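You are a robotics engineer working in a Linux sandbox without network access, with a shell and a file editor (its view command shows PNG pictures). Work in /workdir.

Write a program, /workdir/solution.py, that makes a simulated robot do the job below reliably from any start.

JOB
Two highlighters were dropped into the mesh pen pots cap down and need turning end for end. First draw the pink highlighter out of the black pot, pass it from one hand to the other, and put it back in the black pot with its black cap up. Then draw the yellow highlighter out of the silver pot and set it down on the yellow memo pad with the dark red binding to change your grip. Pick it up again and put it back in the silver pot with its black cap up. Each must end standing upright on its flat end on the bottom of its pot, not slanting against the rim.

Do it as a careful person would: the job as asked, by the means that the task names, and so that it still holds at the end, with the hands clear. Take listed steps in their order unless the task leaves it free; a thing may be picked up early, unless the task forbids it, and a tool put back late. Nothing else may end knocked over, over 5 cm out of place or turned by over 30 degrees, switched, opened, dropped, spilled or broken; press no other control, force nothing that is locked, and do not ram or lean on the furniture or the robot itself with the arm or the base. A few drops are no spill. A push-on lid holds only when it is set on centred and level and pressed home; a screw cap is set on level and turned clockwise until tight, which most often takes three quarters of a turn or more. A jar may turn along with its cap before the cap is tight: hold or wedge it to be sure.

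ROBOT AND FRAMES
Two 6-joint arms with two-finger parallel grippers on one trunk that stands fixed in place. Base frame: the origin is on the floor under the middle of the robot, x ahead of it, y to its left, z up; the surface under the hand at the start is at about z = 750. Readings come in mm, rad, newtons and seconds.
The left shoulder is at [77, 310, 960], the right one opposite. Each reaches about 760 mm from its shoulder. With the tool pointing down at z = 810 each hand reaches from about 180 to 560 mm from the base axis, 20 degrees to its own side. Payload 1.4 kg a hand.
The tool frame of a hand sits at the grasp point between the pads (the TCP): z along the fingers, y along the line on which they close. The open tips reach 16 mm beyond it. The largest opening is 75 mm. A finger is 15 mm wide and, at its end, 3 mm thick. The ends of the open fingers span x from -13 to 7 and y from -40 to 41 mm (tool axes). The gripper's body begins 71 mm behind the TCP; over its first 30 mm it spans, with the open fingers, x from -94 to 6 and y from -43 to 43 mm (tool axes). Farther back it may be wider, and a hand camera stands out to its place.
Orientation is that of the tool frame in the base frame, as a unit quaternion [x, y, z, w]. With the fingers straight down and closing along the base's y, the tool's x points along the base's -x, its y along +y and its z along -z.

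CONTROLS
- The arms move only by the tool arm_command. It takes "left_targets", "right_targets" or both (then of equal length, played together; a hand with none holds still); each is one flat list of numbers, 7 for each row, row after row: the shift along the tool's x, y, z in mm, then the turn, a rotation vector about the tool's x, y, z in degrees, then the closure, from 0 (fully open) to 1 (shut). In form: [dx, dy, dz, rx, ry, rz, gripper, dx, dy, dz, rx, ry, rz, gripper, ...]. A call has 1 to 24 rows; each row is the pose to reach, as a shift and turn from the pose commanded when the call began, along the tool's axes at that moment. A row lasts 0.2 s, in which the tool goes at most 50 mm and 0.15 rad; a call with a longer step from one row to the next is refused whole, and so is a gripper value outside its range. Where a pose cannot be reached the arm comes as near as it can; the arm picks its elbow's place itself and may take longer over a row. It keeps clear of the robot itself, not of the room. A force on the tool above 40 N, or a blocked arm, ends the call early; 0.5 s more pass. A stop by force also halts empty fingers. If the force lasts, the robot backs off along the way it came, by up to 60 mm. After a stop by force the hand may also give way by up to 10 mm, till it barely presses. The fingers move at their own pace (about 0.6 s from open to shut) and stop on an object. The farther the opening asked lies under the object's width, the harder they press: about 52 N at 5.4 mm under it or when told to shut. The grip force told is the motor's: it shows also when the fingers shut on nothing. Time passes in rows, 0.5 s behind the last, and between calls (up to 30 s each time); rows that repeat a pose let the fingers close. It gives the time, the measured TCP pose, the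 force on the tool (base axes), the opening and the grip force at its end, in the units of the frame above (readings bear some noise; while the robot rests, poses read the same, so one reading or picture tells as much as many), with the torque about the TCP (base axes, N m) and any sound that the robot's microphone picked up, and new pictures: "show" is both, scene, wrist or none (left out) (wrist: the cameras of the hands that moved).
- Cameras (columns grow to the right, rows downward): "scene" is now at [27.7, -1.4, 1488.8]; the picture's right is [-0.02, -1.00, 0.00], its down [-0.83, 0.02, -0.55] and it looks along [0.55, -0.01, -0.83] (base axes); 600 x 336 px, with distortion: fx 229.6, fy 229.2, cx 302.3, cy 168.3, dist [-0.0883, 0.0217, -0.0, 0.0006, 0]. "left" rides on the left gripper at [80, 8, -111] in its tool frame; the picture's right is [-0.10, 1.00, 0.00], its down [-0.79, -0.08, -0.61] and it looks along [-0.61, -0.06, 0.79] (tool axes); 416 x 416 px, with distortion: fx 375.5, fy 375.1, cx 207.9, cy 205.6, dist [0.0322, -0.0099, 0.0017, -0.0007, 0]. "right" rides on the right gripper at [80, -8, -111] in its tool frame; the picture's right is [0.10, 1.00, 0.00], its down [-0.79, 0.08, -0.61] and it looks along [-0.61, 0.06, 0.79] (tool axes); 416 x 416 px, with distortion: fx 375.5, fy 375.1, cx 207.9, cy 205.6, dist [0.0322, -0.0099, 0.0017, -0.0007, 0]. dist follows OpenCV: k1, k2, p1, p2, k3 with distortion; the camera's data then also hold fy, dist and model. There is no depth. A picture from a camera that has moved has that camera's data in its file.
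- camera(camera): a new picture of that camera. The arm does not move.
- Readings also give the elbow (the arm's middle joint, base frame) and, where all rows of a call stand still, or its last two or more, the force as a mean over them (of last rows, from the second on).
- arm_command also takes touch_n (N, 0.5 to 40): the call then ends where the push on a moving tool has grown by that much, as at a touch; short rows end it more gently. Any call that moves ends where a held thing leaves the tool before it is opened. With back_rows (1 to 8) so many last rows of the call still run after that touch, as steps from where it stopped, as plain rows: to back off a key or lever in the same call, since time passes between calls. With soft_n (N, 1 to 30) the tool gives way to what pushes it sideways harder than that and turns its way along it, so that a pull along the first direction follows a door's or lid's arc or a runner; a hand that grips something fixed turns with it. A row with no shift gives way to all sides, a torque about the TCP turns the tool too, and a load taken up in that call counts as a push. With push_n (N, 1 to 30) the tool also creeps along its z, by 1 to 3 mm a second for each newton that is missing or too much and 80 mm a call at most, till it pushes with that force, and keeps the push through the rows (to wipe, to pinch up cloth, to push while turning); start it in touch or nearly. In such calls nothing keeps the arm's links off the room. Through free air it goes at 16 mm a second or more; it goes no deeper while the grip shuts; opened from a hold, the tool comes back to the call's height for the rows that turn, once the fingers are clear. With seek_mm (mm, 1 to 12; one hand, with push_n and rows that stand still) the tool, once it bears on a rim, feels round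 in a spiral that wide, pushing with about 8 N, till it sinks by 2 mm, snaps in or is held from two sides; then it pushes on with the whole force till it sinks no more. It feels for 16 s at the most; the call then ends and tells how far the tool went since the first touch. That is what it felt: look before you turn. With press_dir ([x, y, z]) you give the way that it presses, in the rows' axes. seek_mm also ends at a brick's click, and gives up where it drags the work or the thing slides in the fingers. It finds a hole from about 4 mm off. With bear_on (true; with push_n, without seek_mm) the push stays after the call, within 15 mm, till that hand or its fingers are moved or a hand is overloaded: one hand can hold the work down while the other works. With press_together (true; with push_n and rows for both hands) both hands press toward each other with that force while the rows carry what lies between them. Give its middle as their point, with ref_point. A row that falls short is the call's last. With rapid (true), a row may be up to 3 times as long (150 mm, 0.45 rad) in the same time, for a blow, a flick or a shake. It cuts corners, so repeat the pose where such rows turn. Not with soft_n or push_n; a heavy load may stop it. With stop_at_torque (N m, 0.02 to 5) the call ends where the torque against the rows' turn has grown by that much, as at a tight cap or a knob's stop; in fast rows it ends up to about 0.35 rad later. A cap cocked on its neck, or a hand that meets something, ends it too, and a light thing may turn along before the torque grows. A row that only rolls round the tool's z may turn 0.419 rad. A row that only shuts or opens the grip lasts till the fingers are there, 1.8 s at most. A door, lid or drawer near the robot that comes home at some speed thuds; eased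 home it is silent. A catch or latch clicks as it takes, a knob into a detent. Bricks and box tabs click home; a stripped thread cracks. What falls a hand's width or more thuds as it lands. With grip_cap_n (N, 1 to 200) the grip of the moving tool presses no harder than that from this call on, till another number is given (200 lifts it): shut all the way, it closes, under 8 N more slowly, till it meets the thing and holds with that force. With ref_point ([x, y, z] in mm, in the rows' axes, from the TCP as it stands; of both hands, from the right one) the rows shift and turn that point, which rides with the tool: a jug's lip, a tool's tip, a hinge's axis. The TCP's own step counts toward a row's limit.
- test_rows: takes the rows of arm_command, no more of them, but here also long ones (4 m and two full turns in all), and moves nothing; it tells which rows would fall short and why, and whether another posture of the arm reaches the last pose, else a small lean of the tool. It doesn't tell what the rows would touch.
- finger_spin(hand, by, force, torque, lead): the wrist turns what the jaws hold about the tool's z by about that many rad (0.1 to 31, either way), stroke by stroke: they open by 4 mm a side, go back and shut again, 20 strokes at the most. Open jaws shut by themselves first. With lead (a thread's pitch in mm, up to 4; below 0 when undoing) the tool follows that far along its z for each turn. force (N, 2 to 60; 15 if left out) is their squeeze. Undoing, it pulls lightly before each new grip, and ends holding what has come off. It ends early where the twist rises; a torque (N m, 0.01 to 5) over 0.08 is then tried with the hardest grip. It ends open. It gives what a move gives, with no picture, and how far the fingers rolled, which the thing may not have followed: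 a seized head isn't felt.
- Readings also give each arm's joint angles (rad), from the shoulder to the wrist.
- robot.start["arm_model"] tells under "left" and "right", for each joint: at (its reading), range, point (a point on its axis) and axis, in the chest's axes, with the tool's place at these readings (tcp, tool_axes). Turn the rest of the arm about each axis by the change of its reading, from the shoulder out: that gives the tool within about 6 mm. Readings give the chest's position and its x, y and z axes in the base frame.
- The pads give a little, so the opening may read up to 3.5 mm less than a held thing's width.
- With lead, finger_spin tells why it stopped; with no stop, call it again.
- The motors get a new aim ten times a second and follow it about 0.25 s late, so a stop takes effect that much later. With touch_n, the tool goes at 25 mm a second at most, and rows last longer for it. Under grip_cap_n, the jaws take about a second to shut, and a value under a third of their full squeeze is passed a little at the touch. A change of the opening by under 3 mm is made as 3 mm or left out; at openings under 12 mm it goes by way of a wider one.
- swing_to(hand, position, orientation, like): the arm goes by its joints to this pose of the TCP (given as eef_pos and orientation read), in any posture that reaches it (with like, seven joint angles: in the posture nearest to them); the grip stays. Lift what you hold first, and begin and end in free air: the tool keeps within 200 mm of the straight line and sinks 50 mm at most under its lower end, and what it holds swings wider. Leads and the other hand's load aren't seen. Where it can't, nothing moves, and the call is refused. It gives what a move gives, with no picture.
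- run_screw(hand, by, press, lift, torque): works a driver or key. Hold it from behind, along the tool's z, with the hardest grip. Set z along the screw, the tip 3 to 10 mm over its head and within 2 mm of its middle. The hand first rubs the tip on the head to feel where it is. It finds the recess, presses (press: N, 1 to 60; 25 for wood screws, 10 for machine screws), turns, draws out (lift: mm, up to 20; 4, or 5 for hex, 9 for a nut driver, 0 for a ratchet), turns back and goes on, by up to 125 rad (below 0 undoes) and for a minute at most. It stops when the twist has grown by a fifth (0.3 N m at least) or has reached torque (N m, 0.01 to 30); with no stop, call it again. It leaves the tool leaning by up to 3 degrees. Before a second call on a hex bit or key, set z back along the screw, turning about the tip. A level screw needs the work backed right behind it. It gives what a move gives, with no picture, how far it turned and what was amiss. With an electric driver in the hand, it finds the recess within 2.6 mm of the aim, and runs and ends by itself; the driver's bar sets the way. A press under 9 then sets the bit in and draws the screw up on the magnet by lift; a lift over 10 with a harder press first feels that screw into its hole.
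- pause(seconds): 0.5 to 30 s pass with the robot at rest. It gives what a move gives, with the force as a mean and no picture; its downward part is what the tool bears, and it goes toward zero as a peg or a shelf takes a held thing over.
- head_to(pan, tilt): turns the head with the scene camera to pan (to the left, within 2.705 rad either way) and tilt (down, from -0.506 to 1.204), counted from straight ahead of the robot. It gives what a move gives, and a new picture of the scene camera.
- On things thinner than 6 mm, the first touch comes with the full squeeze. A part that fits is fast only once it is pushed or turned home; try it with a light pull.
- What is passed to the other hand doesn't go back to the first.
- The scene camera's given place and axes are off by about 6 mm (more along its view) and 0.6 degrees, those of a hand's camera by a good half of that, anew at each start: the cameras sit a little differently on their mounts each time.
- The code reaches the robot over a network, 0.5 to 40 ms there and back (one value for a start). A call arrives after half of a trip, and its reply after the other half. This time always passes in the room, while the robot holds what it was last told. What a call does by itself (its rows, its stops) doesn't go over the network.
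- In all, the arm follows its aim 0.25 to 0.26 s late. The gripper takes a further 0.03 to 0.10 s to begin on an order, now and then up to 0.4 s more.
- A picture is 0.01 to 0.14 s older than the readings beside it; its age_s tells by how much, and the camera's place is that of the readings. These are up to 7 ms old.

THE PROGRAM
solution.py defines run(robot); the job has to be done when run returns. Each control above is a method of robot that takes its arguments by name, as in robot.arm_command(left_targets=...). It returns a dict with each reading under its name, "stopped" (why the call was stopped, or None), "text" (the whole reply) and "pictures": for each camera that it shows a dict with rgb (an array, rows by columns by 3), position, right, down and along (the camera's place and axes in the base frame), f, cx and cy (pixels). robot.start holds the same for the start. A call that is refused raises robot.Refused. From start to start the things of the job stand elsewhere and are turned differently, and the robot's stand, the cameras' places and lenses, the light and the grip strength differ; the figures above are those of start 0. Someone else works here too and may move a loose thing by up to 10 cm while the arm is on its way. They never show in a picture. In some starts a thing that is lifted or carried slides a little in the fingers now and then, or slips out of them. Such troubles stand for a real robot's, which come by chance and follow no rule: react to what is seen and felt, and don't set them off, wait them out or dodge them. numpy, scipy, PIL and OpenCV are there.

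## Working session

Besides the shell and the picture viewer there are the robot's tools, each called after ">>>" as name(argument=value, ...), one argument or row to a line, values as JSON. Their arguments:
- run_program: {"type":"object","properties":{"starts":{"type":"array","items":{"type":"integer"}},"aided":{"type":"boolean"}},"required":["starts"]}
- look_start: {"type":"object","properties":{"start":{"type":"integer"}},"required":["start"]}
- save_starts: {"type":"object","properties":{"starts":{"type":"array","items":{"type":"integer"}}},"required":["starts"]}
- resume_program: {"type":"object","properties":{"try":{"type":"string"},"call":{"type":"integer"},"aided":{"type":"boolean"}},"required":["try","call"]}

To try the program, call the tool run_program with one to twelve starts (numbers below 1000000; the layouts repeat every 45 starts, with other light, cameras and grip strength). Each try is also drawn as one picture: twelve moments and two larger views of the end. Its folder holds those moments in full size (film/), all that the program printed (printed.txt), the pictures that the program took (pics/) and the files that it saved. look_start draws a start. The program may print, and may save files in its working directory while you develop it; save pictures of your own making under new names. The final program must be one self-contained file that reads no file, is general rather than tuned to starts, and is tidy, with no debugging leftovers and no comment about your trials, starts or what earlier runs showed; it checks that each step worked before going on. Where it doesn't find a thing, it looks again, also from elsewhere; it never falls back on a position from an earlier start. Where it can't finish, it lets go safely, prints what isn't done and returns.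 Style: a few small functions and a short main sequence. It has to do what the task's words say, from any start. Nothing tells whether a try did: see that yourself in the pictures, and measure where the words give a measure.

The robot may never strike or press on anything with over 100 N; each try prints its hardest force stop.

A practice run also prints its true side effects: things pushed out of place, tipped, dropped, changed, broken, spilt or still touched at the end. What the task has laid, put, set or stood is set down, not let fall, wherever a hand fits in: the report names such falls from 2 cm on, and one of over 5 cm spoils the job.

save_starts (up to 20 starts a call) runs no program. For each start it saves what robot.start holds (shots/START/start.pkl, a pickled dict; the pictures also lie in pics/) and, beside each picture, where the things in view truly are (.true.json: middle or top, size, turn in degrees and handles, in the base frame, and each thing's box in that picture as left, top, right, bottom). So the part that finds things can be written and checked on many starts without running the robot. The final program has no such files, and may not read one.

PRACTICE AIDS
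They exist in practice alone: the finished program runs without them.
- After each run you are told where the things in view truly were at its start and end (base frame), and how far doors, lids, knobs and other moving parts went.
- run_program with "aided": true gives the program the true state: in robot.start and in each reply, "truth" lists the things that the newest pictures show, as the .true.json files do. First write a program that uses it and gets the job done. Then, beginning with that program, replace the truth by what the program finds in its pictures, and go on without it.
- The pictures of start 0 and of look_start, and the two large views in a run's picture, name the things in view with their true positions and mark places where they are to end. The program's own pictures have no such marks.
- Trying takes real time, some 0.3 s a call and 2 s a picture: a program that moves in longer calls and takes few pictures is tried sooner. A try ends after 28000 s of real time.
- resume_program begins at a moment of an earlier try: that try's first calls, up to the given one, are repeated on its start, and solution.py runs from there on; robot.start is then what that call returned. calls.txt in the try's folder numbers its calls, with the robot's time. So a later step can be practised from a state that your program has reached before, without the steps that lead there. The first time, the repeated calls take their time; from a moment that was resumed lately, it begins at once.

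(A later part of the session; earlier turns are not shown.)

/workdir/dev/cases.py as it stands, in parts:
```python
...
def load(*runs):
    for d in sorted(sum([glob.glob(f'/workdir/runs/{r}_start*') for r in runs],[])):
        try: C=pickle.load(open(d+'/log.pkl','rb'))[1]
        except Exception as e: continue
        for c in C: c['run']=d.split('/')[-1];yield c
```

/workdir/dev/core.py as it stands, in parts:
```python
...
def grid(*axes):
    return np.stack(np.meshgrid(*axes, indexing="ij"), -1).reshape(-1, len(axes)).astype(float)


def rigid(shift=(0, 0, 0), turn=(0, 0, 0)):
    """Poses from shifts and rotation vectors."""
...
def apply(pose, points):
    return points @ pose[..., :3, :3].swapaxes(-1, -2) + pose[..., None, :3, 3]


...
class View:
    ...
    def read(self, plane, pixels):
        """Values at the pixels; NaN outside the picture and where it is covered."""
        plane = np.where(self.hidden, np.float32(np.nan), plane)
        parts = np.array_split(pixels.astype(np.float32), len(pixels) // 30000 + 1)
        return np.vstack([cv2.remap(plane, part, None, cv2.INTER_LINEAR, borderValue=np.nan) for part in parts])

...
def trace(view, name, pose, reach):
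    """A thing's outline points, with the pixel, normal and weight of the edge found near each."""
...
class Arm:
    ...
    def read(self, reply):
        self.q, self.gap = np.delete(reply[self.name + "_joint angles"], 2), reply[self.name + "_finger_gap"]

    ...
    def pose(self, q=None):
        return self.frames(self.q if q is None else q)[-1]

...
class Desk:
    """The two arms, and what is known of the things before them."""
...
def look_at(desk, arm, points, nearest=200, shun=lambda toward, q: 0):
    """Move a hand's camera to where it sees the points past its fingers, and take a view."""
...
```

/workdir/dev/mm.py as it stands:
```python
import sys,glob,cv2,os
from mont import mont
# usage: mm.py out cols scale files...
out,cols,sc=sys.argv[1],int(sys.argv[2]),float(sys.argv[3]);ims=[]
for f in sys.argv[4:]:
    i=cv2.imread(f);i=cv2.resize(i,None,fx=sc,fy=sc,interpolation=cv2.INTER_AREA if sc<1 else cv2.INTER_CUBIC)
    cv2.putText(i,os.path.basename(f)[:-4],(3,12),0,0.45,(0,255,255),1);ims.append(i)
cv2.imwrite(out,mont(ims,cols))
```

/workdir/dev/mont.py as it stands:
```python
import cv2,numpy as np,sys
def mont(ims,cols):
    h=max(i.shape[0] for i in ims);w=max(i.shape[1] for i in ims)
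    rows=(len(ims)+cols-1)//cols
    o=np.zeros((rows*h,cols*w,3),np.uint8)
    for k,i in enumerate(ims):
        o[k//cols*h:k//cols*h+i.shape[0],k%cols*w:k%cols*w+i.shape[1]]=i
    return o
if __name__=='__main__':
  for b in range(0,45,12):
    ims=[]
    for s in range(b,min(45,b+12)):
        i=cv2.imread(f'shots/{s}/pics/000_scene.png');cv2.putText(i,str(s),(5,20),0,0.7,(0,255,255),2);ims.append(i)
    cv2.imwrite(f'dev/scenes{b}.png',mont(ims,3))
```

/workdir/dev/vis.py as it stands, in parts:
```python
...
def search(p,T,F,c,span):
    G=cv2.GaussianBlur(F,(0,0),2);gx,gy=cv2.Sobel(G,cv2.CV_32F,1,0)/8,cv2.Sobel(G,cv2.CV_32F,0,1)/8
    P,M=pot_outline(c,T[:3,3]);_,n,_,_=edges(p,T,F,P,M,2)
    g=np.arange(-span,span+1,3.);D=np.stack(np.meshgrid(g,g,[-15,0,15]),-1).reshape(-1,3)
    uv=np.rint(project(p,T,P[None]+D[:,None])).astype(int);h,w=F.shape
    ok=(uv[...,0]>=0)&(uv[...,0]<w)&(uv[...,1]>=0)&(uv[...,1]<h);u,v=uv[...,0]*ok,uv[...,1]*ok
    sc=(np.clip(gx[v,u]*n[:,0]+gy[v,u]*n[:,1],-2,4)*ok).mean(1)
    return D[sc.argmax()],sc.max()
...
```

>>> run_program(
  starts=[143,188,233,51,52,56],
)

```text
start 143: the program ran to its end; ended at 403 s after 284 calls; force stops 0; side effects: none; picture: runs/027_start143/film.png
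truly, at the start (base frame, mm): highlighter middle [610.0, 258.0, 816.0], turned -163.0 degrees; pen pot top [607.0, 267.0, 754.0], turned -162.0 degrees; highlighter middle [554.0, 3.0, 815.0], turned -19.0 degrees; memo pad middle [457.0, 166.0, 754.0], turned -89.0 degrees; pen pot spare top [550.0, -4.0, 754.0], turned 151.0 degrees; pen pot middle [550.0, -4.0, 799.0], turned 151.0 degrees; artificial flower bunch middle [357.0, 561.0, 852.0], turned 4.0 degrees; highlighter cap middle [542.0, -19.0, 773.0], turned -19.0 degrees; pen pot middle [607.0, 267.0, 799.0], turned -162.0 degrees; highlighter cap middle [602.0, 282.0, 773.0], turned -163.0 degrees; marker cap middle [492.0, 565.0, 862.0], turned 83.0 degrees; marker cap middle [506.0, 565.0, 862.0], turned 90.0 degrees; flower pot middle [373.0, 578.0, 781.0], turned 4.0 degrees; blue-capped marker middle [506.0, 546.0, 814.0], turned 90.0 degrees; marker cap middle [503.0, 607.0, 861.0], turned 180.0 degrees; ballpoint cap middle [591.0, 545.0, 862.0], turned 89.0 degrees
truly, at the end (base frame, mm): highlighter middle [606.0, 266.0, 815.0], turned 160.0 degrees; pen pot top [607.0, 265.0, 754.0], turned -162.0 degrees; highlighter middle [549.0, -3.0, 815.0], turned -7.0 degrees; memo pad middle [463.0, 174.0, 754.0], turned -89.0 degrees; pen pot spare top [550.0, -3.0, 754.0], turned 151.0 degrees; artificial flower bunch middle [357.0, 561.0, 852.0], turned 4.0 degrees; marker cap middle [492.0, 565.0, 862.0], turned 83.0 degrees; marker cap middle [506.0, 565.0, 862.0], turned 90.0 degrees; flower pot middle [373.0, 578.0, 781.0], turned 4.0 degrees; ballpoint cap middle [591.0, 509.0, 865.0], turned 90.0 degrees; highlighter cap middle [606.0, 266.0, 864.0], turned 160.0 degrees; ballpoint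 cap middle [611.0, 509.0, 865.0], turned 22.0 degrees; ballpoint cap middle [591.0, 545.0, 862.0], turned 89.0 degrees; ballpoint cap middle [614.0, 545.0, 862.0], turned 8.0 degrees; ballpoint pen middle [591.0, 527.0, 816.0], turned 90.0 degrees; pen stand middle [550.0, 559.0, 791.0], turned 0.0 degrees
[115] Setback: the black pot is not seen where it was
[121] Setback: the black pot is not seen where it was
[127] Setback: the black pot is not seen where it was
[282] Both highlighters stand cap up in their pots.

start 188: the program ran to its end; ended at 377 s after 268 calls; force stops 0; side effects: none; picture: runs/027_start188/film.png
truly, at the start (base frame, mm): highlighter middle [610.0, 258.0, 816.0], turned -163.0 degrees; pen pot top [607.0, 267.0, 754.0], turned -162.0 degrees; highlighter middle [554.0, 3.0, 815.0], turned -19.0 degrees; memo pad middle [457.0, 166.0, 754.0], turned -89.0 degrees; pen pot spare top [550.0, -4.0, 754.0], turned 151.0 degrees; artificial flower bunch middle [357.0, 561.0, 852.0], turned 4.0 degrees; flower pot middle [373.0, 578.0, 781.0], turned 4.0 degrees; marker cap middle [492.0, 565.0, 862.0], turned 83.0 degrees; marker cap middle [506.0, 565.0, 862.0], turned 90.0 degrees; marker cap middle [503.0, 607.0, 861.0], turned 180.0 degrees; black-capped marker middle [493.0, 546.0, 814.0], turned 83.0 degrees; blue-capped marker middle [506.0, 546.0, 814.0], turned 90.0 degrees; pen pot middle [550.0, -4.0, 799.0], turned 151.0 degrees; red-capped marker middle [504.0, 588.0, 814.0], turned 180.0 degrees; highlighter cap middle [542.0, -19.0, 773.0], turned -19.0 degrees; ballpoint cap middle [591.0, 509.0, 865.0], turned 90.0 degrees
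truly, at the end (base frame, mm): highlighter middle [606.0, 266.0, 815.0], turned 162.0 degrees; pen pot top [607.0, 264.0, 754.0], turned -161.0 degrees; highlighter middle [550.0, -2.0, 815.0], turned 35.0 degrees; memo pad middle [457.0, 166.0, 754.0], turned -89.0 degrees; pen pot spare top [550.0, -3.0, 754.0], turned 151.0 degrees; artificial flower bunch middle [357.0, 561.0, 852.0], turned 4.0 degrees; marker cap middle [492.0, 565.0, 862.0], turned 83.0 degrees; marker cap middle [506.0, 565.0, 862.0], turned 90.0 degrees; flower pot middle [373.0, 578.0, 781.0], turned 4.0 degrees; ballpoint cap middle [591.0, 509.0, 865.0], turned 90.0 degrees; highlighter cap middle [606.0, 266.0, 864.0], turned 162.0 degrees; ballpoint cap middle [611.0, 509.0, 865.0], turned 22.0 degrees; pen stand middle [550.0, 559.0, 791.0], turned 0.0 degrees; pen pot middle [607.0, 264.0, 799.0], turned -161.0 degrees
[108] Setback: the black pot is not seen where it was
[266] Both highlighters stand cap up in their pots.

start 233: the program ran to its end; ended at 446 s after 311 calls; force stops 0; side effects: none; picture: runs/027_start233/film.png
truly, at the start (base frame, mm): highlighter middle [610.0, 258.0, 816.0], turned -163.0 degrees; highlighter middle [554.0, 3.0, 815.0], turned -19.0 degrees; memo pad middle [457.0, 166.0, 754.0], turned -89.0 degrees; pen pot spare top [550.0, -4.0, 754.0], turned 151.0 degrees; artificial flower bunch middle [357.0, 561.0, 852.0], turned 4.0 degrees; flower pot middle [373.0, 578.0, 781.0], turned 4.0 degrees; marker cap middle [492.0, 565.0, 862.0], turned 83.0 degrees; marker cap middle [506.0, 565.0, 862.0], turned 90.0 degrees; marker cap middle [503.0, 607.0, 861.0], turned 180.0 degrees; black-capped marker middle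 [493.0, 546.0, 814.0], turned 83.0 degrees; pen pot middle [550.0, -4.0, 799.0], turned 151.0 degrees; blue-capped marker middle [506.0, 546.0, 814.0], turned 90.0 degrees; highlighter cap middle [542.0, -19.0, 773.0], turned -19.0 degrees; red-capped marker middle [504.0, 588.0, 814.0], turned 180.0 degrees; ballpoint cap middle [591.0, 509.0, 865.0], turned 90.0 degrees; pen stand middle [550.0, 559.0, 791.0], turned 0.0 degrees
truly, at the end (base frame, mm): highlighter middle [607.0, 268.0, 815.0], turned 175.0 degrees; pen pot top [606.0, 269.0, 754.0], turned -162.0 degrees; highlighter middle [551.0, -5.0, 815.0], turned -144.0 degrees; memo pad middle [457.0, 166.0, 754.0], turned -90.0 degrees; pen pot spare top [550.0, -4.0, 754.0], turned 151.0 degrees; artificial flower bunch middle [357.0, 561.0, 852.0], turned 4.0 degrees; flower pot middle [373.0, 578.0, 781.0], turned 4.0 degrees; ballpoint cap middle [591.0, 509.0, 865.0], turned 90.0 degrees; highlighter cap middle [607.0, 268.0, 864.0], turned 175.0 degrees; ballpoint cap middle [614.0, 545.0, 862.0], turned 8.0 degrees; pen stand middle [550.0, 559.0, 791.0], turned 0.0 degrees; pen pot middle [606.0, 269.0, 799.0], turned -162.0 degrees
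[122] Setback: the black pot is not seen where it was
[252] Setback: left arm: the pen slipped out
[309] Both highlighters stand cap up in their pots.

start 51: the program ran to its end; ended at 321 s after 233 calls; force stops 0; side effects: none; picture: runs/027_start51/film.png
truly, at the start (base frame, mm): highlighter middle [476.0, 209.0, 816.0], turned -83.0 degrees; pen pot top [467.0, 208.0, 754.0], turned -83.0 degrees; highlighter middle [399.0, -107.0, 815.0], turned 45.0 degrees; memo pad middle [289.0, 110.0, 754.0], turned 99.0 degrees; pen pot spare top [404.0, -114.0, 754.0], turned -146.0 degrees; pen pot middle [404.0, -114.0, 799.0], turned -146.0 degrees; highlighter cap middle [414.0, -128.0, 773.0], turned 45.0 degrees; pen pot middle [467.0, 208.0, 799.0], turned -83.0 degrees; highlighter cap middle [452.0, 205.0, 773.0], turned -83.0 degrees; artificial flower bunch middle [257.0, 511.0, 852.0], turned 4.0 degrees; ballpoint cap middle [491.0, 459.0, 865.0], turned 90.0 degrees; marker cap middle [392.0, 515.0, 862.0], turned 83.0 degrees; ballpoint cap middle [511.0, 459.0, 865.0], turned 22.0 degrees; marker cap middle [406.0, 515.0, 862.0], turned 90.0 degrees; black-capped marker middle [393.0, 496.0, 814.0], turned 83.0 degrees; blue-capped marker middle [406.0, 496.0, 814.0], turned 90.0 degrees
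truly, at the end (base frame, mm): highlighter middle [467.0, 205.0, 815.0], turned -137.0 degrees; pen pot top [467.0, 208.0, 754.0], turned -83.0 degrees; highlighter middle [401.0, -114.0, 815.0], turned -37.0 degrees; memo pad middle [289.0, 110.0, 754.0], turned 99.0 degrees; pen pot spare top [404.0, -114.0, 754.0], turned -145.0 degrees; artificial flower bunch middle [257.0, 511.0, 852.0], turned 4.0 degrees; marker cap middle [392.0, 515.0, 862.0], turned 83.0 degrees; marker cap middle [406.0, 515.0, 862.0], turned 90.0 degrees; ballpoint cap middle [491.0, 459.0, 865.0], turned 90.0 degrees; marker cap middle [403.0, 557.0, 861.0], turned 180.0 degrees; black-capped marker middle [393.0, 496.0, 814.0], turned 83.0 degrees; ballpoint cap middle [511.0, 459.0, 865.0], turned 22.0 degrees; blue-capped marker middle [406.0, 496.0, 814.0], turned 90.0 degrees; ballpoint cap middle [514.0, 495.0, 862.0], turned 8.0 degrees; highlighter cap middle [467.0, 205.0, 864.0], turned -137.0 degrees; red-capped marker middle [404.0, 538.0, 814.0], turned 180.0 degrees
[173] Setback: left arm: the pen slipped out
[231] Both highlighters stand cap up in their pots.

start 52: the program ran to its end; ended at 308 s after 218 calls; force stops 0; side effects: none; picture: runs/027_start52/film.png
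truly, at the start (base frame, mm): highlighter middle [482.0, 161.0, 816.0], turned 167.0 degrees; pen pot top [484.0, 170.0, 754.0], turned 167.0 degrees; highlighter middle [400.0, -138.0, 815.0], turned -169.0 degrees; memo pad middle [338.0, 1.0, 754.0], turned 75.0 degrees; pen pot spare top [400.0, -130.0, 754.0], turned 0.0 degrees; artificial flower bunch middle [257.0, 511.0, 852.0], turned 4.0 degrees; marker cap middle [392.0, 515.0, 862.0], turned 83.0 degrees; marker cap middle [406.0, 515.0, 862.0], turned 90.0 degrees; marker cap middle [403.0, 557.0, 861.0], turned 180.0 degrees; flower pot middle [273.0, 528.0, 781.0], turned 4.0 degrees; black-capped marker middle [393.0, 496.0, 814.0], turned 83.0 degrees; blue-capped marker middle [406.0, 496.0, 814.0], turned 90.0 degrees; red-capped marker middle [404.0, 538.0, 814.0], turned 180.0 degrees; pen pot middle [400.0, -130.0, 799.0], turned 0.0 degrees; ballpoint cap middle [491.0, 459.0, 865.0], turned 90.0 degrees; ballpoint cap middle [491.0, 495.0, 862.0], turned 89.0 degrees
truly, at the end (base frame, mm): highlighter middle [485.0, 170.0, 815.0], turned -126.0 degrees; pen pot top [484.0, 170.0, 754.0], turned 167.0 degrees; highlighter middle [397.0, -129.0, 815.0], turned -4.0 degrees; memo pad middle [338.0, 1.0, 754.0], turned 75.0 degrees; pen pot spare top [400.0, -130.0, 754.0], turned 0.0 degrees; artificial flower bunch middle [257.0, 511.0, 852.0], turned 4.0 degrees; marker cap middle [392.0, 515.0, 862.0], turned 83.0 degrees; marker cap middle [406.0, 515.0, 862.0], turned 90.0 degrees; ballpoint cap middle [491.0, 459.0, 865.0], turned 90.0 degrees; marker cap middle [403.0, 557.0, 861.0], turned 180.0 degrees; blue-capped marker middle [406.0, 496.0, 814.0], turned 90.0 degrees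; red-capped marker middle [404.0, 538.0, 814.0], turned 180.0 degrees; flower pot middle [273.0, 528.0, 781.0], turned 4.0 degrees; highlighter cap middle [397.0, -129.0, 864.0], turned -4.0 degrees; highlighter cap middle [485.0, 170.0, 864.0], turned -126.0 degrees; pen stand middle [450.0, 509.0, 791.0], turned 0.0 degrees
[216] Both highlighters stand cap up in their pots.

start 56: the program ran to its end; ended at 306 s after 223 calls; force stops 0; side effects: none; picture: runs/027_start56/film.png
truly, at the start (base frame, mm): highlighter middle [510.0, 238.0, 816.0], turned 171.0 degrees; highlighter middle [450.0, -138.0, 815.0], turned -169.0 degrees; memo pad middle [322.0, 98.0, 754.0], turned -120.0 degrees; pen pot spare top [450.0, -130.0, 754.0], turned 0.0 degrees; artificial flower bunch middle [307.0, 511.0, 852.0], turned 4.0 degrees; flower pot middle [323.0, 528.0, 781.0], turned 4.0 degrees; marker cap middle [442.0, 515.0, 862.0], turned 83.0 degrees; pen pot middle [450.0, -130.0, 799.0], turned 0.0 degrees; marker cap middle [456.0, 515.0, 862.0], turned 90.0 degrees; marker cap middle [453.0, 557.0, 861.0], turned 180.0 degrees; highlighter cap middle [450.0, -113.0, 773.0], turned -169.0 degrees; black-capped marker middle [443.0, 496.0, 814.0], turned 83.0 degrees; blue-capped marker middle [456.0, 496.0, 814.0], turned 90.0 degrees; red-capped marker middle [454.0, 538.0, 814.0], turned 180.0 degrees; ballpoint cap middle [541.0, 459.0, 865.0], turned 90.0 degrees; ballpoint cap middle [541.0, 495.0, 862.0], turned 89.0 degrees
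truly, at the end (base frame, mm): highlighter middle [510.0, 246.0, 815.0], turned -118.0 degrees; pen pot top [511.0, 246.0, 754.0], turned 170.0 degrees; highlighter middle [450.0, -128.0, 815.0], turned 16.0 degrees; memo pad middle [322.0, 98.0, 754.0], turned -120.0 degrees; pen pot spare top [450.0, -130.0, 754.0], turned 0.0 degrees; artificial flower bunch middle [307.0, 511.0, 852.0], turned 4.0 degrees; marker cap middle [453.0, 557.0, 861.0], turned 180.0 degrees; highlighter cap middle [510.0, 246.0, 864.0], turned -118.0 degrees; ballpoint cap middle [541.0, 459.0, 865.0], turned 90.0 degrees; flower pot middle [323.0, 528.0, 781.0], turned 4.0 degrees; ballpoint cap middle [541.0, 495.0, 862.0], turned 89.0 degrees; ballpoint cap middle [561.0, 459.0, 865.0], turned 22.0 degrees; red-capped marker middle [454.0, 538.0, 814.0], turned 180.0 degrees; ballpoint cap middle [564.0, 495.0, 862.0], turned 8.0 degrees; highlighter cap middle [450.0, -128.0, 864.0], turned 16.0 degrees; pen stand middle [500.0, 509.0, 791.0], turned 0.0 degrees
[221] Both highlighters stand cap up in their pots.
```

```bash
cd /workdir/runs; echo 143; awk '/CARRY_POT/{n++} n>=2' 027_start143/trace.txt | sed -n 1,45p | cut -c1-170; for s in 233 51; do echo $s; grep -B16 -A10 "slipped" 027_start$s/trace.txt | cut -c1-190; done
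```

```text
143
[107 154s] CARRY_POT left pink
[107 154s] LOCATE black pot
[112 162s]  fit 31 black pot share 0.41 moved [-2.8 -0.6  0.7  0.   0.2 -0. ] [462.2  44.4 750.7]
[112 162s]  plan carry the black pot 0.8 [0, 40]
[115 166s]  fit 32 black pot share 0.36 moved [-1.2  1.6  0.3  0.   0.  -0. ] [463.8  46.6 750.3]
[115 166s] PRINT Setback: the black pot is not seen where it was
[115 166s] RECOVER
[115 166s] CARRY_POT left pink
[115 166s] LOCATE black pot
[118 169s]  fit 33 black pot share 0.44 moved [-0.2  1.   0.5  0.   0.   0. ] [464.8  46.  750.5]
[118 169s]  plan carry the black pot 0.9 [0, 7]
[121 173s]  fit 34 black pot share 0.39 moved [-4.   2.  -0.4  0.   0.   0. ] [466.   47.  749.6]
[121 173s] PRINT Setback: the black pot is not seen where it was
[121 173s] RECOVER
[121 173s] CARRY_POT left pink
[121 173s] LOCATE black pot
[124 176s]  fit 35 black pot share 0.68 moved [ 0.5  2.1 -0.9  0.   0.1 -0. ] [465.5  47.1 749.1]
[124 176s]  plan carry the black pot 1.1 [0, 6]
[127 180s]  fit 36 black pot share 0.36 moved [-3.7  1.9  0.1  0.   0.  -0. ] [466.3  46.9 750.1]
[127 180s] PRINT Setback: the black pot is not seen where it was
[127 180s] RECOVER
[127 180s] CARRY_POT left pink
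[127 180s] LOCATE black pot
[130 184s]  fit 37 black pot share 0.54 moved [ 0.1  2.5 -0.2 -0.1  0.1 -0. ] [465.1  47.5 749.8]
[130 184s]  plan carry the black pot 1.5 [0, 43]
[133 188s]  fit 38 black pot share 0.50 moved [ 0.6  1.7  0.7  0.   0.  -0. ] [465.6  46.7 750.7]
[135 190s]  glide left miss [-1.3 -2.   0.  -0.2 -0.7 -0.2] tol 3 at [459.1   6.6 867.6]
[139 195s]  glide left miss [-0.   1.3 -0.3 -0.2 -0.3 -0.1] tol 1.5 at [471.2   9.8 845.9]
[140 196s]  grip left 0.0 gap 4.7
[142 199s]  glide left miss [-0.2  0.7 -1.1 -0.2  0.  -0.1] tol 2 at [471.2   9.8 859.9]
[145 207s]  glide left miss [ 0.5 -0.1  0.6 -0.  -0.  -0.1] tol 2 at [617.3 214.5 859.9]
[147 210s]  glide left miss [ 0.8  0.2 -0.7  0.  -0.   0.1] tol 2 at [617.3 214.5 845.9]
[148 211s]  grip left 26 gap 25.7
[149 212s]  glide left miss [ 4.2 -0.1 -4.2 -0.4  0.9 -0.1] tol 10 at [582.2 204.9 910.7]
[149 212s] LOCATE black pot
[152 216s]  fit 39 black pot share 0.79 moved [ 1.3  1.4 -1.3 -0.   0.1 -0. ] [611.3 251.4 748.7]
[152 216s] HAND_OVER right pink
[152 216s]  plan pass the pen 5.4 [0]
[156 223s] CLOSE_ON left alpha 60.0 skew 0.0 end [-10.3   0.   -2.5] cap mid[446.9 118.2 905. ] ax[19.6 97.9 -4.8] tilt 92.8
[160 228s]  fit 40 pink share 0.21 moved [-2.1 -0.  -5.9  0.2  0.6 -0. ] mid[444.6 112.2 909.4] ax[20.3 97.7 -6.3] tilt 93.6
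[160 228s]  fit 42 pink share 0.19 moved [-2.5 -0.8  1.8  0.1  2.8 -0. ] mid[442.5 114.4 911.7] ax[19.9 98.  -1.5] tilt 90.8
[160 228s]  held right alpha -19.4 skew -0.2 end [ 4.4 -0.  -4.6] flat
[161 230s]  glide left miss [-1.4  0.9  1.2 -0.  -0.  -0. ] tol 3 at [443.  184.6 929. ]
[163 231s]  fit 44 pink share 0.24 moved [-0.3 -0.1 -0.1  0.3  0.2 -0. ] mid[444.6 112.  908.5] ax[20.4 97.7 -6.7] tilt 93.9
[163 231s]  fit 46 pink share 0.23 moved [-2.3 -1.4  4.   0.2  5.5 -0. ] mid[442.8 113.5 911.1] ax[20.  97.9 -3. ] tilt 91.7
233
[238 341s] PICK yellow
[238 341s]  plan grip the yellow pen 2.7 [0, 35, 18]
[238 341s] CLOSE_ON left alpha 75.0 skew 0.0 end [-11.6   0.    7.6] cap mid[418.8 158.5 765.5] ax[-52.9 -84.8   0. ] tilt 90.0
[241 345s]  fit 74 yellow share 0.38 moved [-0.2 -1.5 -0.6 -0.   0.   0. ] mid[420.3 158.2 765.3] ax[-52.9 -84.8   0. ] tilt 90.0
[241 345s]  fit 75 yellow share 0.45 moved [-8.9  0.3  0.   0.  -0.   0. ] mid[420.1 158.3 756.5] ax[-52.9 -84.9  -0. ] tilt 90.0
[242 347s]  glide left miss [-0.4 -0.1  2.4  0.2 -0.1 -0. ] tol 3 at [387.1 104.9 804.7]
[243 348s]  fit 76 yellow share 0.45 moved [-0.4 -0.2 -1.3 -0.   0.  -0. ] mid[421.2 159.1 764.9] ax[-53.  -84.8   0. ] tilt 90.0
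[243 348s]  fit 77 yellow share 0.50 moved [-6.4  0.6  0.5  0.1 -0.  -0. ] mid[420.5 159.  758.5] ax[-52.8 -84.9   0. ] tilt 90.0
[245 350s]  glide left miss [-0.7 -0.1  0.2 -0.   0.5  0.1] tol 1.5 at [392.  112.4 775.3]
[246 351s]  fit 78 yellow share 0.35 moved [-0.3 -1.8  0.  -0.   0.   0. ] mid[420.9 159.2 764.8] ax[-53.  -84.8   0.1] tilt 89.9
[246 351s]  fit 79 yellow share 0.50 moved [-6.5  0.7  1.2  0.1 -0.   0. ] mid[419.8 158.5 758.3] ax[-52.8 -84.9   0.1] tilt 90.0
[248 354s]  glide left miss [ 0.6  0.2  0.   0.   0.3 -0.4] tol 1.3 at [391.8 112.5 775.3]
[249 355s]  grip left 0.0 gap 13.7
[250 357s]  glide left miss [-0.8  0.3 -2.8 -0.4 -0.  -0.2] tol 10 at [390.7 112.5 889.4]
[250 357s] STAND left yellow
[252 360s] STOPPED stopped in row 8 (left hand): the held thing left the tool; the commanded pose is now the measured one
[252 360s] PRINT Setback: left arm: the pen slipped out
[252 360s] RECOVER
[252 360s] LOCATE yellow
[262 376s]  fit 80 yellow share 0.86 moved [-0.7  0.1  0.3 -0.1  0.2  0. ] mid[434.1  58.7 761.7] ax[-21.5  97.4   7.5] tilt 85.7
[262 376s] PICK yellow
[262 376s]  plan grip the yellow pen 4.7 [0, 31, 18]
[262 376s] CLOSE_ON left alpha 60.0 skew 0.0 end [-10.3   0.    4.5] cap mid[434.1  58.7 762.1] ax[-21.5  97.4   7.1] tilt 85.9
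[266 386s]  fit 82 yellow share 0.39 moved [-0.2 -2.7  0.8 -0.   0.   0. ] mid[435.2  59.7 762.1] ax[-21.5  97.4   7.1] tilt 85.9
[266 386s]  fit 83 yellow share 0.45 moved [-5.3  0.3 -1.4 -0.  -0.  -0. ] mid[435.7  58.8 756.6] ax[-21.4  97.4   7.1] tilt 85.9
[267 388s]  glide left miss [-1.3  0.8  1.6 -0.  -0.4  0.1] tol 3 at [420.1 128.  802.1]
[268 388s]  fit 84 yellow share 0.41 moved [-0.1 -3.  -1.7 -0.  -0.   0. ] mid[433.6  57.7 761.9] ax[-21.4  97.4   7.1] tilt 85.9
51
[153 206s] LOCATE yellow
[159 213s]  fit 60 yellow share 0.85 moved [-1.   0.   0.   0.   0.6  0.1] mid[286.3 106.4 765.1] ax[11.4 99.3  1. ] tilt 89.4
[159 213s] PICK yellow
[159 213s]  plan grip the yellow pen 3.1 [0, 31, 18]
[159 213s] CLOSE_ON left alpha 60.0 skew 0.0 end [-10.3   0.    4.5] cap mid[286.3 106.4 765.5] ax[11.4 99.4  0. ] tilt 90.0
[163 223s]  fit 62 yellow share 0.34 moved [-0.2 -1.6  1.1 -0.   0.   0. ] mid[287.8 107.3 765.4] ax[11.4 99.3  0. ] tilt 90.0
[163 223s]  fit 63 yellow share 0.37 moved [-13.2   0.2  -3.6   0.   -0.    0. ] mid[287.6 103.8 752.2] ax[11.4 99.3  0. ] tilt 90.0
[164 225s]  glide left miss [-0.1  0.4  1.5  0.2  0.2 -0.3] tol 3 at [296.1 179.5 800.4]
[165 226s]  fit 64 yellow share 0.36 moved [-0.  -0.6 -1.7 -0.   0.   0. ] mid[287.  105.7 765.4] ax[11.4 99.3  0. ] tilt 90.0
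[165 226s]  fit 65 yellow share 0.40 moved [-4.3  0.2 -0.9  0.  -0.   0. ] mid[287.1 104.8 761. ] ax[11.4 99.3  0. ] tilt 90.0
[169 230s]  glide left miss [ 0.4  0.1 -0.3 -0.2  0.  -0. ] tol 1.5 at [293.6 163.4 774.4]
[170 231s]  fit 66 yellow share 0.41 moved [-0.2 -0.2 -0.1  0.   0.   0. ] mid[286.8 106.  765.2] ax[11.4 99.4  0.1] tilt 89.9
[170 231s]  fit 67 yellow share 0.44 moved [-4.   0.3 -0.6  0.1 -0.   0. ] mid[287.  105.4 761.2] ax[11.2 99.4  0.1] tilt 89.9
[171 232s]  glide left miss [-0.2  1.   0.5  0.1 -0.   0. ] tol 1.3 at [293.3 163.2 774.3]
[172 233s]  grip left 0.0 gap 13.9
[173 235s] STOPPED stopped in row 7 (left hand): the held thing left the tool; the commanded pose is now the measured one
[173 235s] PRINT Setback: left arm: the pen slipped out
[173 235s] RECOVER
[173 235s] LOCATE yellow
[182 248s]  fit 68 yellow share 0.84 moved [-1.2 -0.  -0.3  0.   0.5 -0.4] mid[288.2 148.5 764.9] ax[ 9.5 99.5  0.9] tilt 89.5
[182 248s] PICK yellow
[182 248s]  plan grip the yellow pen 2.0 [0, 33, 18]
[182 248s] CLOSE_ON left alpha 75.0 skew 0.0 end [-11.6   0.    0.6] cap mid[288.2 148.5 765.5] ax[ 9.5 99.5  0. ] tilt 90.0
[186 257s]  fit 70 yellow share 0.33 moved [-0.   2.2 -0.9  0.  -0.  -0. ] mid[289.2 147.5 765.4] ax[ 9.4 99.6 -0. ] tilt 90.0
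[186 257s]  fit 71 yellow share 0.35 moved [-9.   0.5  0.1  0.1 -0.   0. ] mid[289.6 147.5 756.4] ax[ 9.3 99.6 -0. ] tilt 90.0
[187 259s]  glide left miss [ 1.2 -0.8  1.   0.1  0.1  0.2] tol 3 at [294.9 208.2 798. ]
[188 260s]  fit 72 yellow share 0.37 moved [-0.5 -1.7 -1.6 -0.   0.   0. ] mid[287.4 146.  764.9] ax[ 9.5 99.6 -0. ] tilt 90.0
```

```bash
cd /workdir/runs; for s in 51 52 56; do echo $s; ls 026_start$s/pics | grep png | tr '\n' ' ' | sed 's/.png//g'; echo; done; cat ../dev/t15.py
```

```text
51
000_left 000_right 000_scene 005_scene 008_left 012_left 015_left 019_left 022_left 026_left 033_right 037_right 040_right 044_right 048_right 051_right 057_left 061_left 064_left 067_left 071_left 082_right 083_left 085_right 086_left 089_right 090_left 105_left 106_right 108_left 111_right 112_left 125_left 128_left 134_right 138_right 141_right 144_right 148_right 170_left 173_left 177_left 181_left 184_left 187_left 194_scene 197_left 200_left 205_left 207_left 209_left 220_right 221_left 222_right 227_left 228_right 241_right 244_right 249_left 253_left 
52
000_left 000_right 000_scene 005_scene 008_left 012_left 016_left 019_left 023_left 026_left 032_right 036_right 039_right 043_right 046_right 050_right 056_left 059_left 066_right 069_right 076_right 094_left 095_right 097_left 098_right 108_left 109_right 123_right 124_left 125_right 129_left 130_right 144_left 147_left 153_right 157_right 163_left 165_left 171_left 196_right 199_right 204_right 210_left 212_left 215_left 222_scene 225_right 228_right 234_left 237_left 240_left 249_right 250_left 251_right 258_left 259_right 273_right 276_right 281_left 284_left 
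56
000_left 000_right 000_scene 005_scene 008_left 014_left 017_left 021_left 024_left 028_left 034_right 039_right 042_right 046_right 050_right 053_right 059_left 063_left 069_right 073_right 078_right 090_left 091_right 094_left 095_right 099_left 101_right 116_right 117_left 118_right 123_left 124_right 139_left 143_left 149_right 152_right 158_left 161_left 166_left 185_left 188_left 191_left 195_left 197_left 200_left 208_scene 211_left 214_left 219_left 221_left 224_left 233_right 234_left 235_right 240_left 241_right 254_right 257_right 262_left 265_left 
import re,glob,sys,numpy as np
def nums(s): return np.array([float(x) for x in re.findall(r'-?\d+\.?\d*',s)])
for d in sorted(sum([glob.glob(f'../runs/{r}_start*') for r in sys.argv[1:]],[])):
    last={};k=0
    for l in open(d+'/trace.txt'):
        m=re.search(r'fit (\d+)',l)
        if m:k=m.group(1)
        m=re.search(r'(CLOSE_ON|held) (\w+) alpha(.*)\] (cap|flat)',l)
        if m:
            v=nums(m.group(3))[:5];a=m.group(2)
            if m.group(1)=='held' and a in last:
                dv=v-last[a]
                if abs(dv[0])>3 or np.linalg.norm(dv[2:])>5.5: print(d[8:],l.split()[0],'ov',k,a,m.group(4),last[a],'->',v)
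            last[a]=v
        if 'STOPPED' in l: print(d[8:],l[:70])
```

```bash
cd /workdir/dev; cat > t20.py <<'E'
import re,glob,sys,numpy as np
def nums(s): return np.array([float(x) for x in re.findall(r'-?\d+\.?\d*',s)])
for d in sorted(sum([glob.glob(f'../runs/{r}_start*') for r in sys.argv[1:]],[])):
    cur=None
    try: L=open(d+'/trace.txt').read().splitlines()
    except: continue
    for l in L:
        m=re.search(r'CLOSE_ON (\w+) alpha(.*?)\] (cap|flat) mid\[(.*?)\].*tilt (.*)',l)
        if m:
            v=nums(m.group(2));mid=nums(m.group(4))
            cur=dict(arm=m.group(1),v=v,mid=mid,end=m.group(3),gap=None) if mid[2]<775 else None
        if cur is None: continue
        m=re.search(r'glide \w+ miss \[(.*?)\] tol 1.3',l)
        if m and cur['gap'] is None: cur['miss']=nums(m.group(1))
        m=re.search(r'grip \w+ 0.0 gap (.*)',l)
        if m: cur['gap']=float(m.group(1))
        m=re.search(r'held (\w+) alpha(.*)\] (cap|flat)',l)
        out=None
        def depth(v):
            a=np.radians(v[0]); return v[4]+(1-v[2])/np.tan(a) if abs(a)>.3 else np.nan
        if m and m.group(1)==cur['arm']:
            v=nums(m.group(2)); out=f'-> alpha {v[0]:.0f} end {v[2]:.1f} {v[4]:.1f} depth {depth(v):.1f}'
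        if 'slipped' in l: out='SLIP'
        if out:
            c=cur['v'];print(d[8:].ljust(16),cur['arm'].ljust(5),cur['end'],f"a{c[0]:.0f} d{depth(c):.0f} gap {cur['gap']} missz {cur.get('miss',[0,0,0])[2]}",out);cur=None
E
python t20.py 016 017 018 019 022 023 024 027
```

```text
016_start10      left  cap a75 d11 gap 13.9 missz -0.3 -> alpha 76 end -13.4 7.4 depth 11.1
016_start12      left  cap a75 d11 gap 13.6 missz 0.4 -> alpha 74 end -13.5 9.0 depth 13.1
016_start13      left  cap a75 d11 gap 13.8 missz -0.8 -> alpha 75 end -14.1 9.5 depth 13.6
016_start14      right cap a-60 d11 gap 13.6 missz -0.6 -> alpha -60 end 10.4 6.4 depth 11.8
016_start15      left  cap a75 d11 gap 13.6 missz -0.3 -> alpha 75 end -12.0 8.8 depth 12.4
016_start2       left  cap a75 d11 gap 13.8 missz -0.7 -> alpha 74 end -14.0 8.4 depth 12.8
016_start3       left  cap a75 d11 gap 13.8 missz -0.5 -> alpha 75 end -12.1 8.7 depth 12.2
016_start8       right cap a-60 d11 gap 13.7 missz 0.5 -> alpha -59 end 12.1 3.2 depth 9.8
017_start1017    left  cap a75 d11 gap 13.8 missz -0.7 -> alpha 75 end -13.0 6.6 depth 10.4
017_start2018    right cap a75 d4 gap 13.9 missz -1.0 SLIP
017_start2018    right cap a75 d4 gap 13.9 missz 1.0 -> alpha 73 end -13.2 3.0 depth 7.3
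017_start2018    right cap a75 d4 gap 13.9 missz 0.3 -> alpha 74 end -14.4 2.7 depth 7.3
017_start2018    right cap a75 d4 gap 13.7 missz 0.6 -> alpha 74 end -12.3 2.8 depth 6.7
017_start3019    right cap a90 d11 gap 13.3 missz 0.3 SLIP
017_start3019    right cap a90 d11 gap 13.3 missz 0.4 -> alpha 90 end -12.5 12.7 depth 12.7
017_start3019    right cap a60 d11 gap 13.9 missz -0.3 -> alpha 59 end -10.5 3.5 depth 10.4
017_start53      left  cap a75 d11 gap 13.9 missz 0.6 -> alpha 75 end -12.0 8.6 depth 12.0
017_start84      right cap a-60 d11 gap 13.5 missz 0.4 -> alpha -60 end 12.9 5.4 depth 12.2
017_start84      right cap a-60 d11 gap 13.5 missz 0.0 -> alpha -61 end 0.8 20.8 depth 20.7
017_start84      right cap a-60 d11 gap 13.5 missz -0.2 -> alpha -62 end -1.6 22.7 depth 21.3
017_start84      right cap a-60 d11 gap 13.5 missz -0.5 -> alpha -60 end 11.6 4.4 depth 10.4
017_start84      right cap a-60 d11 gap 13.5 missz 0.8 -> alpha -60 end 12.5 5.2 depth 11.7
017_start84      right cap a-60 d11 gap 13.5 missz 0.6 -> alpha -60 end 12.5 5.1 depth 11.7
017_start84      right cap a-60 d11 gap 13.5 missz -0.8 -> alpha -60 end 11.7 4.4 depth 10.6
017_start84      right cap a-60 d11 gap 13.6 missz -0.4 -> alpha -60 end 10.9 4.2 depth 9.8
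017_start84      right cap a-60 d11 gap 13.5 missz -0.1 -> alpha -60 end 11.6 4.5 depth 10.5
017_start84      right cap a-60 d11 gap 13.5 missz -0.4 SLIP
017_start84      right cap a-60 d11 gap 13.6 missz -0.7 SLIP
017_start84      right cap a-60 d11 gap 13.5 missz 0.8 -> alpha -60 end 12.7 5.3 depth 12.0
017_start84      right cap a-60 d11 gap 13.5 missz -0.9 -> alpha -60 end 11.6 4.4 depth 10.5
017_start84      right cap a-60 d11 gap 13.5 missz 0.4 SLIP
018_start2018    left  cap a60 d11 gap 13.9 missz 0.1 -> alpha 60 end -11.4 6.3 depth 13.4
018_start23      left  cap a60 d11 gap 13.9 missz -0.4 -> alpha 60 end -10.0 4.3 depth 10.6
018_start4020    left  cap a75 d11 gap 13.7 missz 0.9 -> alpha 75 end -12.1 9.3 depth 12.8
018_start48      left  cap a60 d11 gap 13.8 missz -0.3 -> alpha 61 end -11.8 7.9 depth 15.1
018_start86      left  cap a75 d11 gap 13.7 missz 1.0 -> alpha 76 end -11.4 8.8 depth 11.8
018_start98      left  cap a75 d11 gap 13.8 missz 0.3 -> alpha 75 end -12.3 7.4 depth 11.0
019_start17      left  cap a60 d11 gap 14.0 missz -0.1 SLIP
019_start17      left  cap a60 d11 gap 14.0 missz 0.5 SLIP
019_start17      left  cap a60 d11 gap 13.6 missz 0.1 -> alpha 60 end -11.3 4.3 depth 11.4
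019_start18      right cap a60 d11 gap 14.0 missz -0.5 -> alpha 60 end -10.5 5.4 depth 12.0
019_start19      left  cap a75 d4 gap 13.9 missz -0.1 -> alpha 75 end -13.0 2.3 depth 6.1
019_start20      left  cap a60 d11 gap 13.8 missz 0.2 -> alpha 61 end -10.6 4.6 depth 11.0
019_start21      left  cap a75 d11 gap 13.9 missz -0.6 -> alpha 74 end -14.2 8.7 depth 12.9
019_start22      left  cap a60 d11 gap 13.8 missz -0.0 -> alpha 60 end -10.0 3.3 depth 9.8
019_start24      left  cap a60 d11 gap 13.9 missz -0.7 -> alpha 60 end -10.9 4.0 depth 10.9
019_start25      left  cap a75 d11 gap 13.7 missz -1.2 -> alpha 74 end -11.6 6.8 depth 10.3
022_start1       left  cap a75 d11 gap 13.7 missz 0.2 -> alpha 76 end -10.5 9.6 depth 12.5
022_start20      left  cap a60 d11 gap 13.8 missz 0.2 -> alpha 60 end -9.2 3.4 depth 9.3
022_start24      left  cap a60 d11 gap 13.9 missz 0.3 SLIP
022_start24      left  cap a60 d11 gap 14.1 missz -0.0 -> alpha 60 end -8.4 4.5 depth 9.9
022_start6       left  cap a60 d11 gap 13.8 missz 0.7 -> alpha 61 end -10.1 4.7 depth 10.9
023_start10      left  cap a75 d11 gap 13.9 missz 0.5 -> alpha 74 end -12.7 10.2 depth 14.1
023_start13      left  cap a75 d11 gap 13.8 missz -0.9 -> alpha 76 end -12.9 10.3 depth 13.9
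023_start16      left  cap a75 d11 gap 13.8 missz -0.4 -> alpha 74 end -13.1 7.9 depth 11.8
023_start27      left  cap a75 d11 gap 13.6 missz 0.1 -> alpha 75 end -10.9 7.9 depth 11.0
023_start30      left  cap a60 d11 gap 13.8 missz -0.3 -> alpha 61 end -11.2 5.3 depth 12.1
023_start7       left  cap a60 d4 gap 13.9 missz 0.7 -> alpha 60 end -9.9 -0.8 depth 5.6
024_start26      right cap a60 d11 gap 14.0 missz -0.4 -> alpha 60 end -9.4 5.4 depth 11.5
024_start28      left  cap a60 d11 gap 13.9 missz 0.0 -> alpha 61 end -9.3 4.7 depth 10.4
024_start29      left  cap a75 d11 gap 13.9 missz 0.1 -> alpha 75 end -12.4 8.7 depth 12.3
024_start31      left  cap a75 d11 gap 13.9 missz 0.1 -> alpha 74 end -10.3 9.1 depth 12.3
024_start32      left  cap a75 d11 gap 13.7 missz 0.6 -> alpha 76 end -10.5 7.5 depth 10.4
024_start33      left  cap a75 d11 gap 13.8 missz 0.7 -> alpha 75 end -12.0 9.8 depth 13.3
024_start35      left  cap a60 d11 gap 13.8 missz 0.5 -> alpha 62 end -12.2 7.2 depth 14.3
024_start36      left  cap a75 d11 gap 13.7 missz -0.3 -> alpha 75 end -12.7 9.5 depth 13.2
024_start37      right cap a60 d11 gap 13.8 missz 0.4 -> alpha 60 end -10.7 5.8 depth 12.7
024_start40      left  cap a75 d11 gap 13.7 missz 0.2 -> alpha 75 end -10.5 9.7 depth 12.7
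027_start143     left  cap a75 d4 gap 13.8 missz 0.3 -> alpha 74 end -6.3 -0.9 depth 1.2
027_start188     left  cap a75 d11 gap 13.9 missz 0.6 -> alpha 75 end -11.9 8.7 depth 12.2
027_start233     left  cap a75 d11 gap 13.7 missz 0.0 SLIP
027_start233     left  cap a60 d11 gap 14.1 missz -0.1 -> alpha 60 end -10.2 2.4 depth 8.8
027_start51      left  cap a60 d11 gap 13.9 missz 0.5 SLIP
027_start51      left  cap a75 d4 gap 13.9 missz -0.4 -> alpha 75 end -10.9 -0.0 depth 3.1
027_start52      left  cap a75 d11 gap 13.9 missz 1.1 -> alpha 76 end -12.1 7.9 depth 11.2
027_start56      left  cap a60 d11 gap 13.9 missz -0.0 -> alpha 59 end -12.1 5.8 depth 13.5
```

```bash
cd /workdir/dev; grep -l slipped ../runs/*/trace.txt | while read f; do echo $f; awk '/PICK|HAND_OVER|STAND|LAY|CLOSE_ON/{l=$0} /slipped/{print "   ", substr(l,1,130), $1,$2}' $f; done; python - <<'E'
import pickle,numpy as np
for d,n in(('027_start233',252),('027_start51',173),('019_start17',None),('022_start24',None)):
    LOG,_=pickle.load(open(f'../runs/{d}/log.pkl','rb'))
    for i,(name,k,r) in enumerate(LOG):
        if r.get('stopped'):
            a='left' if 'left_targets' in k else 'right'
            rows=np.reshape(k[a+'_targets'],(-1,7))
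            p=[x[2] for x in LOG[:i] if a+'_eef_pos' in x[2]][-1]
            print(d,i,len(rows),r['stopped'][:30],'from',p[a+'_eef_pos'],'to',r[a+'_eef_pos'],r[a+'_finger_gap'],r[a+'_grasp_force'],p[a+'_grasp_force'],r['t']-p['t'],[l for l in r['text'].splitlines() if 'sound' in l or 'thud' in l])
E
```

```text
../runs/013_start9/trace.txt
    [141 231s] CLOSE_ON left alpha 75.0 skew 0.0 end [-11.6   0.    7.6] cap mid[464.4  79.2 765.5] ax[-79.  -61.3   0. ] tilt 90.0 [154 253s]
../runs/017_start2018/trace.txt
    [153 204s] CLOSE_ON right alpha 75.0 skew 0.0 end [-11.6   0.    0.6] cap mid[307.4 -90.7 765.5] ax[ 36.2 -93.2   0. ] tilt 90.0 [165 218s]
../runs/017_start3019/trace.txt
    [177 242s] CLOSE_ON right alpha 90.0 skew 0.0 end [-12.   0.  11.] cap mid[ 435.  -237.   757.5] ax[43.  90.3  0. ] tilt 90.0 [189 258s]
../runs/017_start84/trace.txt
    [505 682s] CLOSE_ON right alpha -60.0 skew 0.0 end [12.3  0.   4.5] cap mid[546.5  22.  765.5] ax[-99.8   5.9   0. ] tilt 90.0 [519 700s]
    [530 717s] CLOSE_ON right alpha -60.0 skew 0.0 end [12.3  0.   4.5] cap mid[534.1  21.8 765.5] ax[-99.7   7.4   0. ] tilt 90.0 [542 733s]
    [636 865s] CLOSE_ON right alpha -60.0 skew 0.0 end [12.3  0.   4.5] cap mid[546.1  20.9 765.5] ax[-99.8   6.2   0. ] tilt 90.0 [654 888s]
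../runs/019_start17/trace.txt
    [156 218s] CLOSE_ON left alpha 60.0 skew 0.0 end [-10.3   0.    4.5] cap mid[338.3   1.7 765.5] ax[22.4 97.5  0. ] tilt 90.0 [169 234s]
    [180 255s] CLOSE_ON left alpha 60.0 skew 0.0 end [-10.3   0.    4.5] cap mid[331.4   7.9 765.5] ax[24.3 97.   0. ] tilt 90.0 [194 273s]
../runs/022_start24/trace.txt
    [204 278s] CLOSE_ON left alpha 60.0 skew 0.0 end [-10.3   0.    4.5] cap mid[354.7 101.4 765.5] ax[24.9 96.9  0. ] tilt 90.0 [217 296s]
../runs/027_start233/trace.txt
    [250 357s] STAND left yellow [252 360s]
../runs/027_start51/trace.txt
    [159 213s] CLOSE_ON left alpha 60.0 skew 0.0 end [-10.3   0.    4.5] cap mid[286.3 106.4 765.5] ax[11.4 99.4  0. ] tilt 90.0 [173 235s]
027_start233 251 18 stopped in row 8 (left hand):  from [392.8, 124.2, 889.0] to [492.2, 71.3, 963.4] 0.0 38.4 49.6 3.3000000000000114 []
027_start51 172 7 stopped in row 7 (left hand):  from [294.7, 165.8, 776.4] to [293.0, 168.4, 890.4] 0.0 43.2 55.6 2.200000000000017 []
019_start17 168 8 stopped in row 5 (left hand):  from [354.4, 59.2, 774.9] to [353.1, 59.8, 836.8] 0.0 39.7 51.4 1.8000000000000114 []
019_start17 193 8 stopped in row 8 (left hand):  from [349.3, 63.5, 775.4] to [347.3, 67.0, 887.7] 0.0 38.9 51.2 1.8000000000000114 []
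022_start24 216 7 stopped in row 6 (left hand):  from [376.8, 160.7, 778.8] to [375.9, 162.8, 874.4] 0.0 41.8 54.3 2.0 []
```

```bash
cd /workdir; sed -n 170,176p runs/027_start51/calls.txt; sed -n 247,254p runs/027_start233/calls.txt; cat > solution.py <<'E'
import sys
sys.path.insert(0, '/workdir/dev')
import core, numpy as np, pickle
from core import *
def run(robot):
    s = robot.start
    s['pictures'] = {**s.get('pictures', {}), **{n: robot.camera(camera=n)['pictures'][n] for n in ('left', 'right')}}
    desk = Desk(robot); desk.calibrated = True
    L, R = desk.arms
    L.opening = 0
    print('gap', L.gap, L.pose()[:3, 3])
    for k, p in (('silver pot', (404, -114)), ('black pot', (467, 208))) if L.pose()[0, 3] < 330 else (('silver pot', (550, -4)), ('black pot', (607, 267))):
        desk.things[k] = rigid([*p, 750])
    tool = L.pose()
    pts = apply(tool, grid([-15, 25], [-10, 10], [-10, 25]))
    for ax in (tool[:3, 1], tool[:3, 0]):
        look_at(desk, R, pts, 150, lambda toward, q: 12 * (1 - abs(toward @ ax)))
        r = robot.pause(seconds=0.5)
        print('gap', r['left_finger_gap'], r['t'])
    robot.camera(camera='left')
E
```

```text
170 231.1 s arm_command
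171 232.1 s arm_command
172 233.2 s arm_command
173 235.4 s arm_command
174 235.4 s test_rows
175 238.7 s arm_command
176 239.8 s head_to
247 352.4 s arm_command
248 353.5 s arm_command
249 354.7 s arm_command
250 356.8 s arm_command
251 357.4 s test_rows
252 360.1 s arm_command
253 360.1 s test_rows
254 363.2 s arm_command
```

>>> resume_program(
  try="027_start233",
  call=250,
)

```text
start 233: the program ran to its end; ended at 368 s after 11 calls; force stops 0; side effects: highlighter yellow/cap is still touched; picture: runs/028_start233/film.png
truly, at the start (base frame, mm): highlighter middle [610.0, 258.0, 816.0], turned -163.0 degrees; highlighter middle [554.0, 3.0, 815.0], turned -19.0 degrees; memo pad middle [457.0, 166.0, 754.0], turned -89.0 degrees; pen pot spare top [550.0, -4.0, 754.0], turned 151.0 degrees; artificial flower bunch middle [357.0, 561.0, 852.0], turned 4.0 degrees; flower pot middle [373.0, 578.0, 781.0], turned 4.0 degrees; marker cap middle [492.0, 565.0, 862.0], turned 83.0 degrees; marker cap middle [506.0, 565.0, 862.0], turned 90.0 degrees; marker cap middle [503.0, 607.0, 861.0], turned 180.0 degrees; black-capped marker middle [493.0, 546.0, 814.0], turned 83.0 degrees; pen pot middle [550.0, -4.0, 799.0], turned 151.0 degrees; blue-capped marker middle [506.0, 546.0, 814.0], turned 90.0 degrees; highlighter cap middle [542.0, -19.0, 773.0], turned -19.0 degrees; red-capped marker middle [504.0, 588.0, 814.0], turned 180.0 degrees; ballpoint cap middle [591.0, 509.0, 865.0], turned 90.0 degrees; pen stand middle [550.0, 559.0, 791.0], turned 0.0 degrees
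truly, at the end (base frame, mm): highlighter middle [607.0, 268.0, 815.0], turned 175.0 degrees; pen pot top [606.0, 269.0, 754.0], turned -162.0 degrees; highlighter middle [419.0, 171.0, 878.0], turned -32.0 degrees; memo pad middle [457.0, 166.0, 754.0], turned -89.0 degrees; pen pot spare top [550.0, -4.0, 754.0], turned 151.0 degrees; highlighter cap middle [393.0, 130.0, 878.0], turned -32.0 degrees; pen pot middle [550.0, -4.0, 799.0], turned 151.0 degrees; highlighter cap middle [607.0, 268.0, 864.0], turned 175.0 degrees; pen pot middle [606.0, 269.0, 799.0], turned -162.0 degrees; artificial flower bunch middle [357.0, 561.0, 852.0], turned 4.0 degrees
gap 13.7 [392.66612843 123.67220175 889.34966124]
gap 13.7 362.6
gap 13.7 368.2
```

```bash
cd /workdir/dev; ls ../runs/028_start233/pics | grep png; python mm.py /workdir/dev/z.png 3 1.3 $(ls ../runs/028_start233/pics/*.png | tail -3)
```

```text
289_left.png
290_right.png
293_right.png
297_right.png
299_left.png
```

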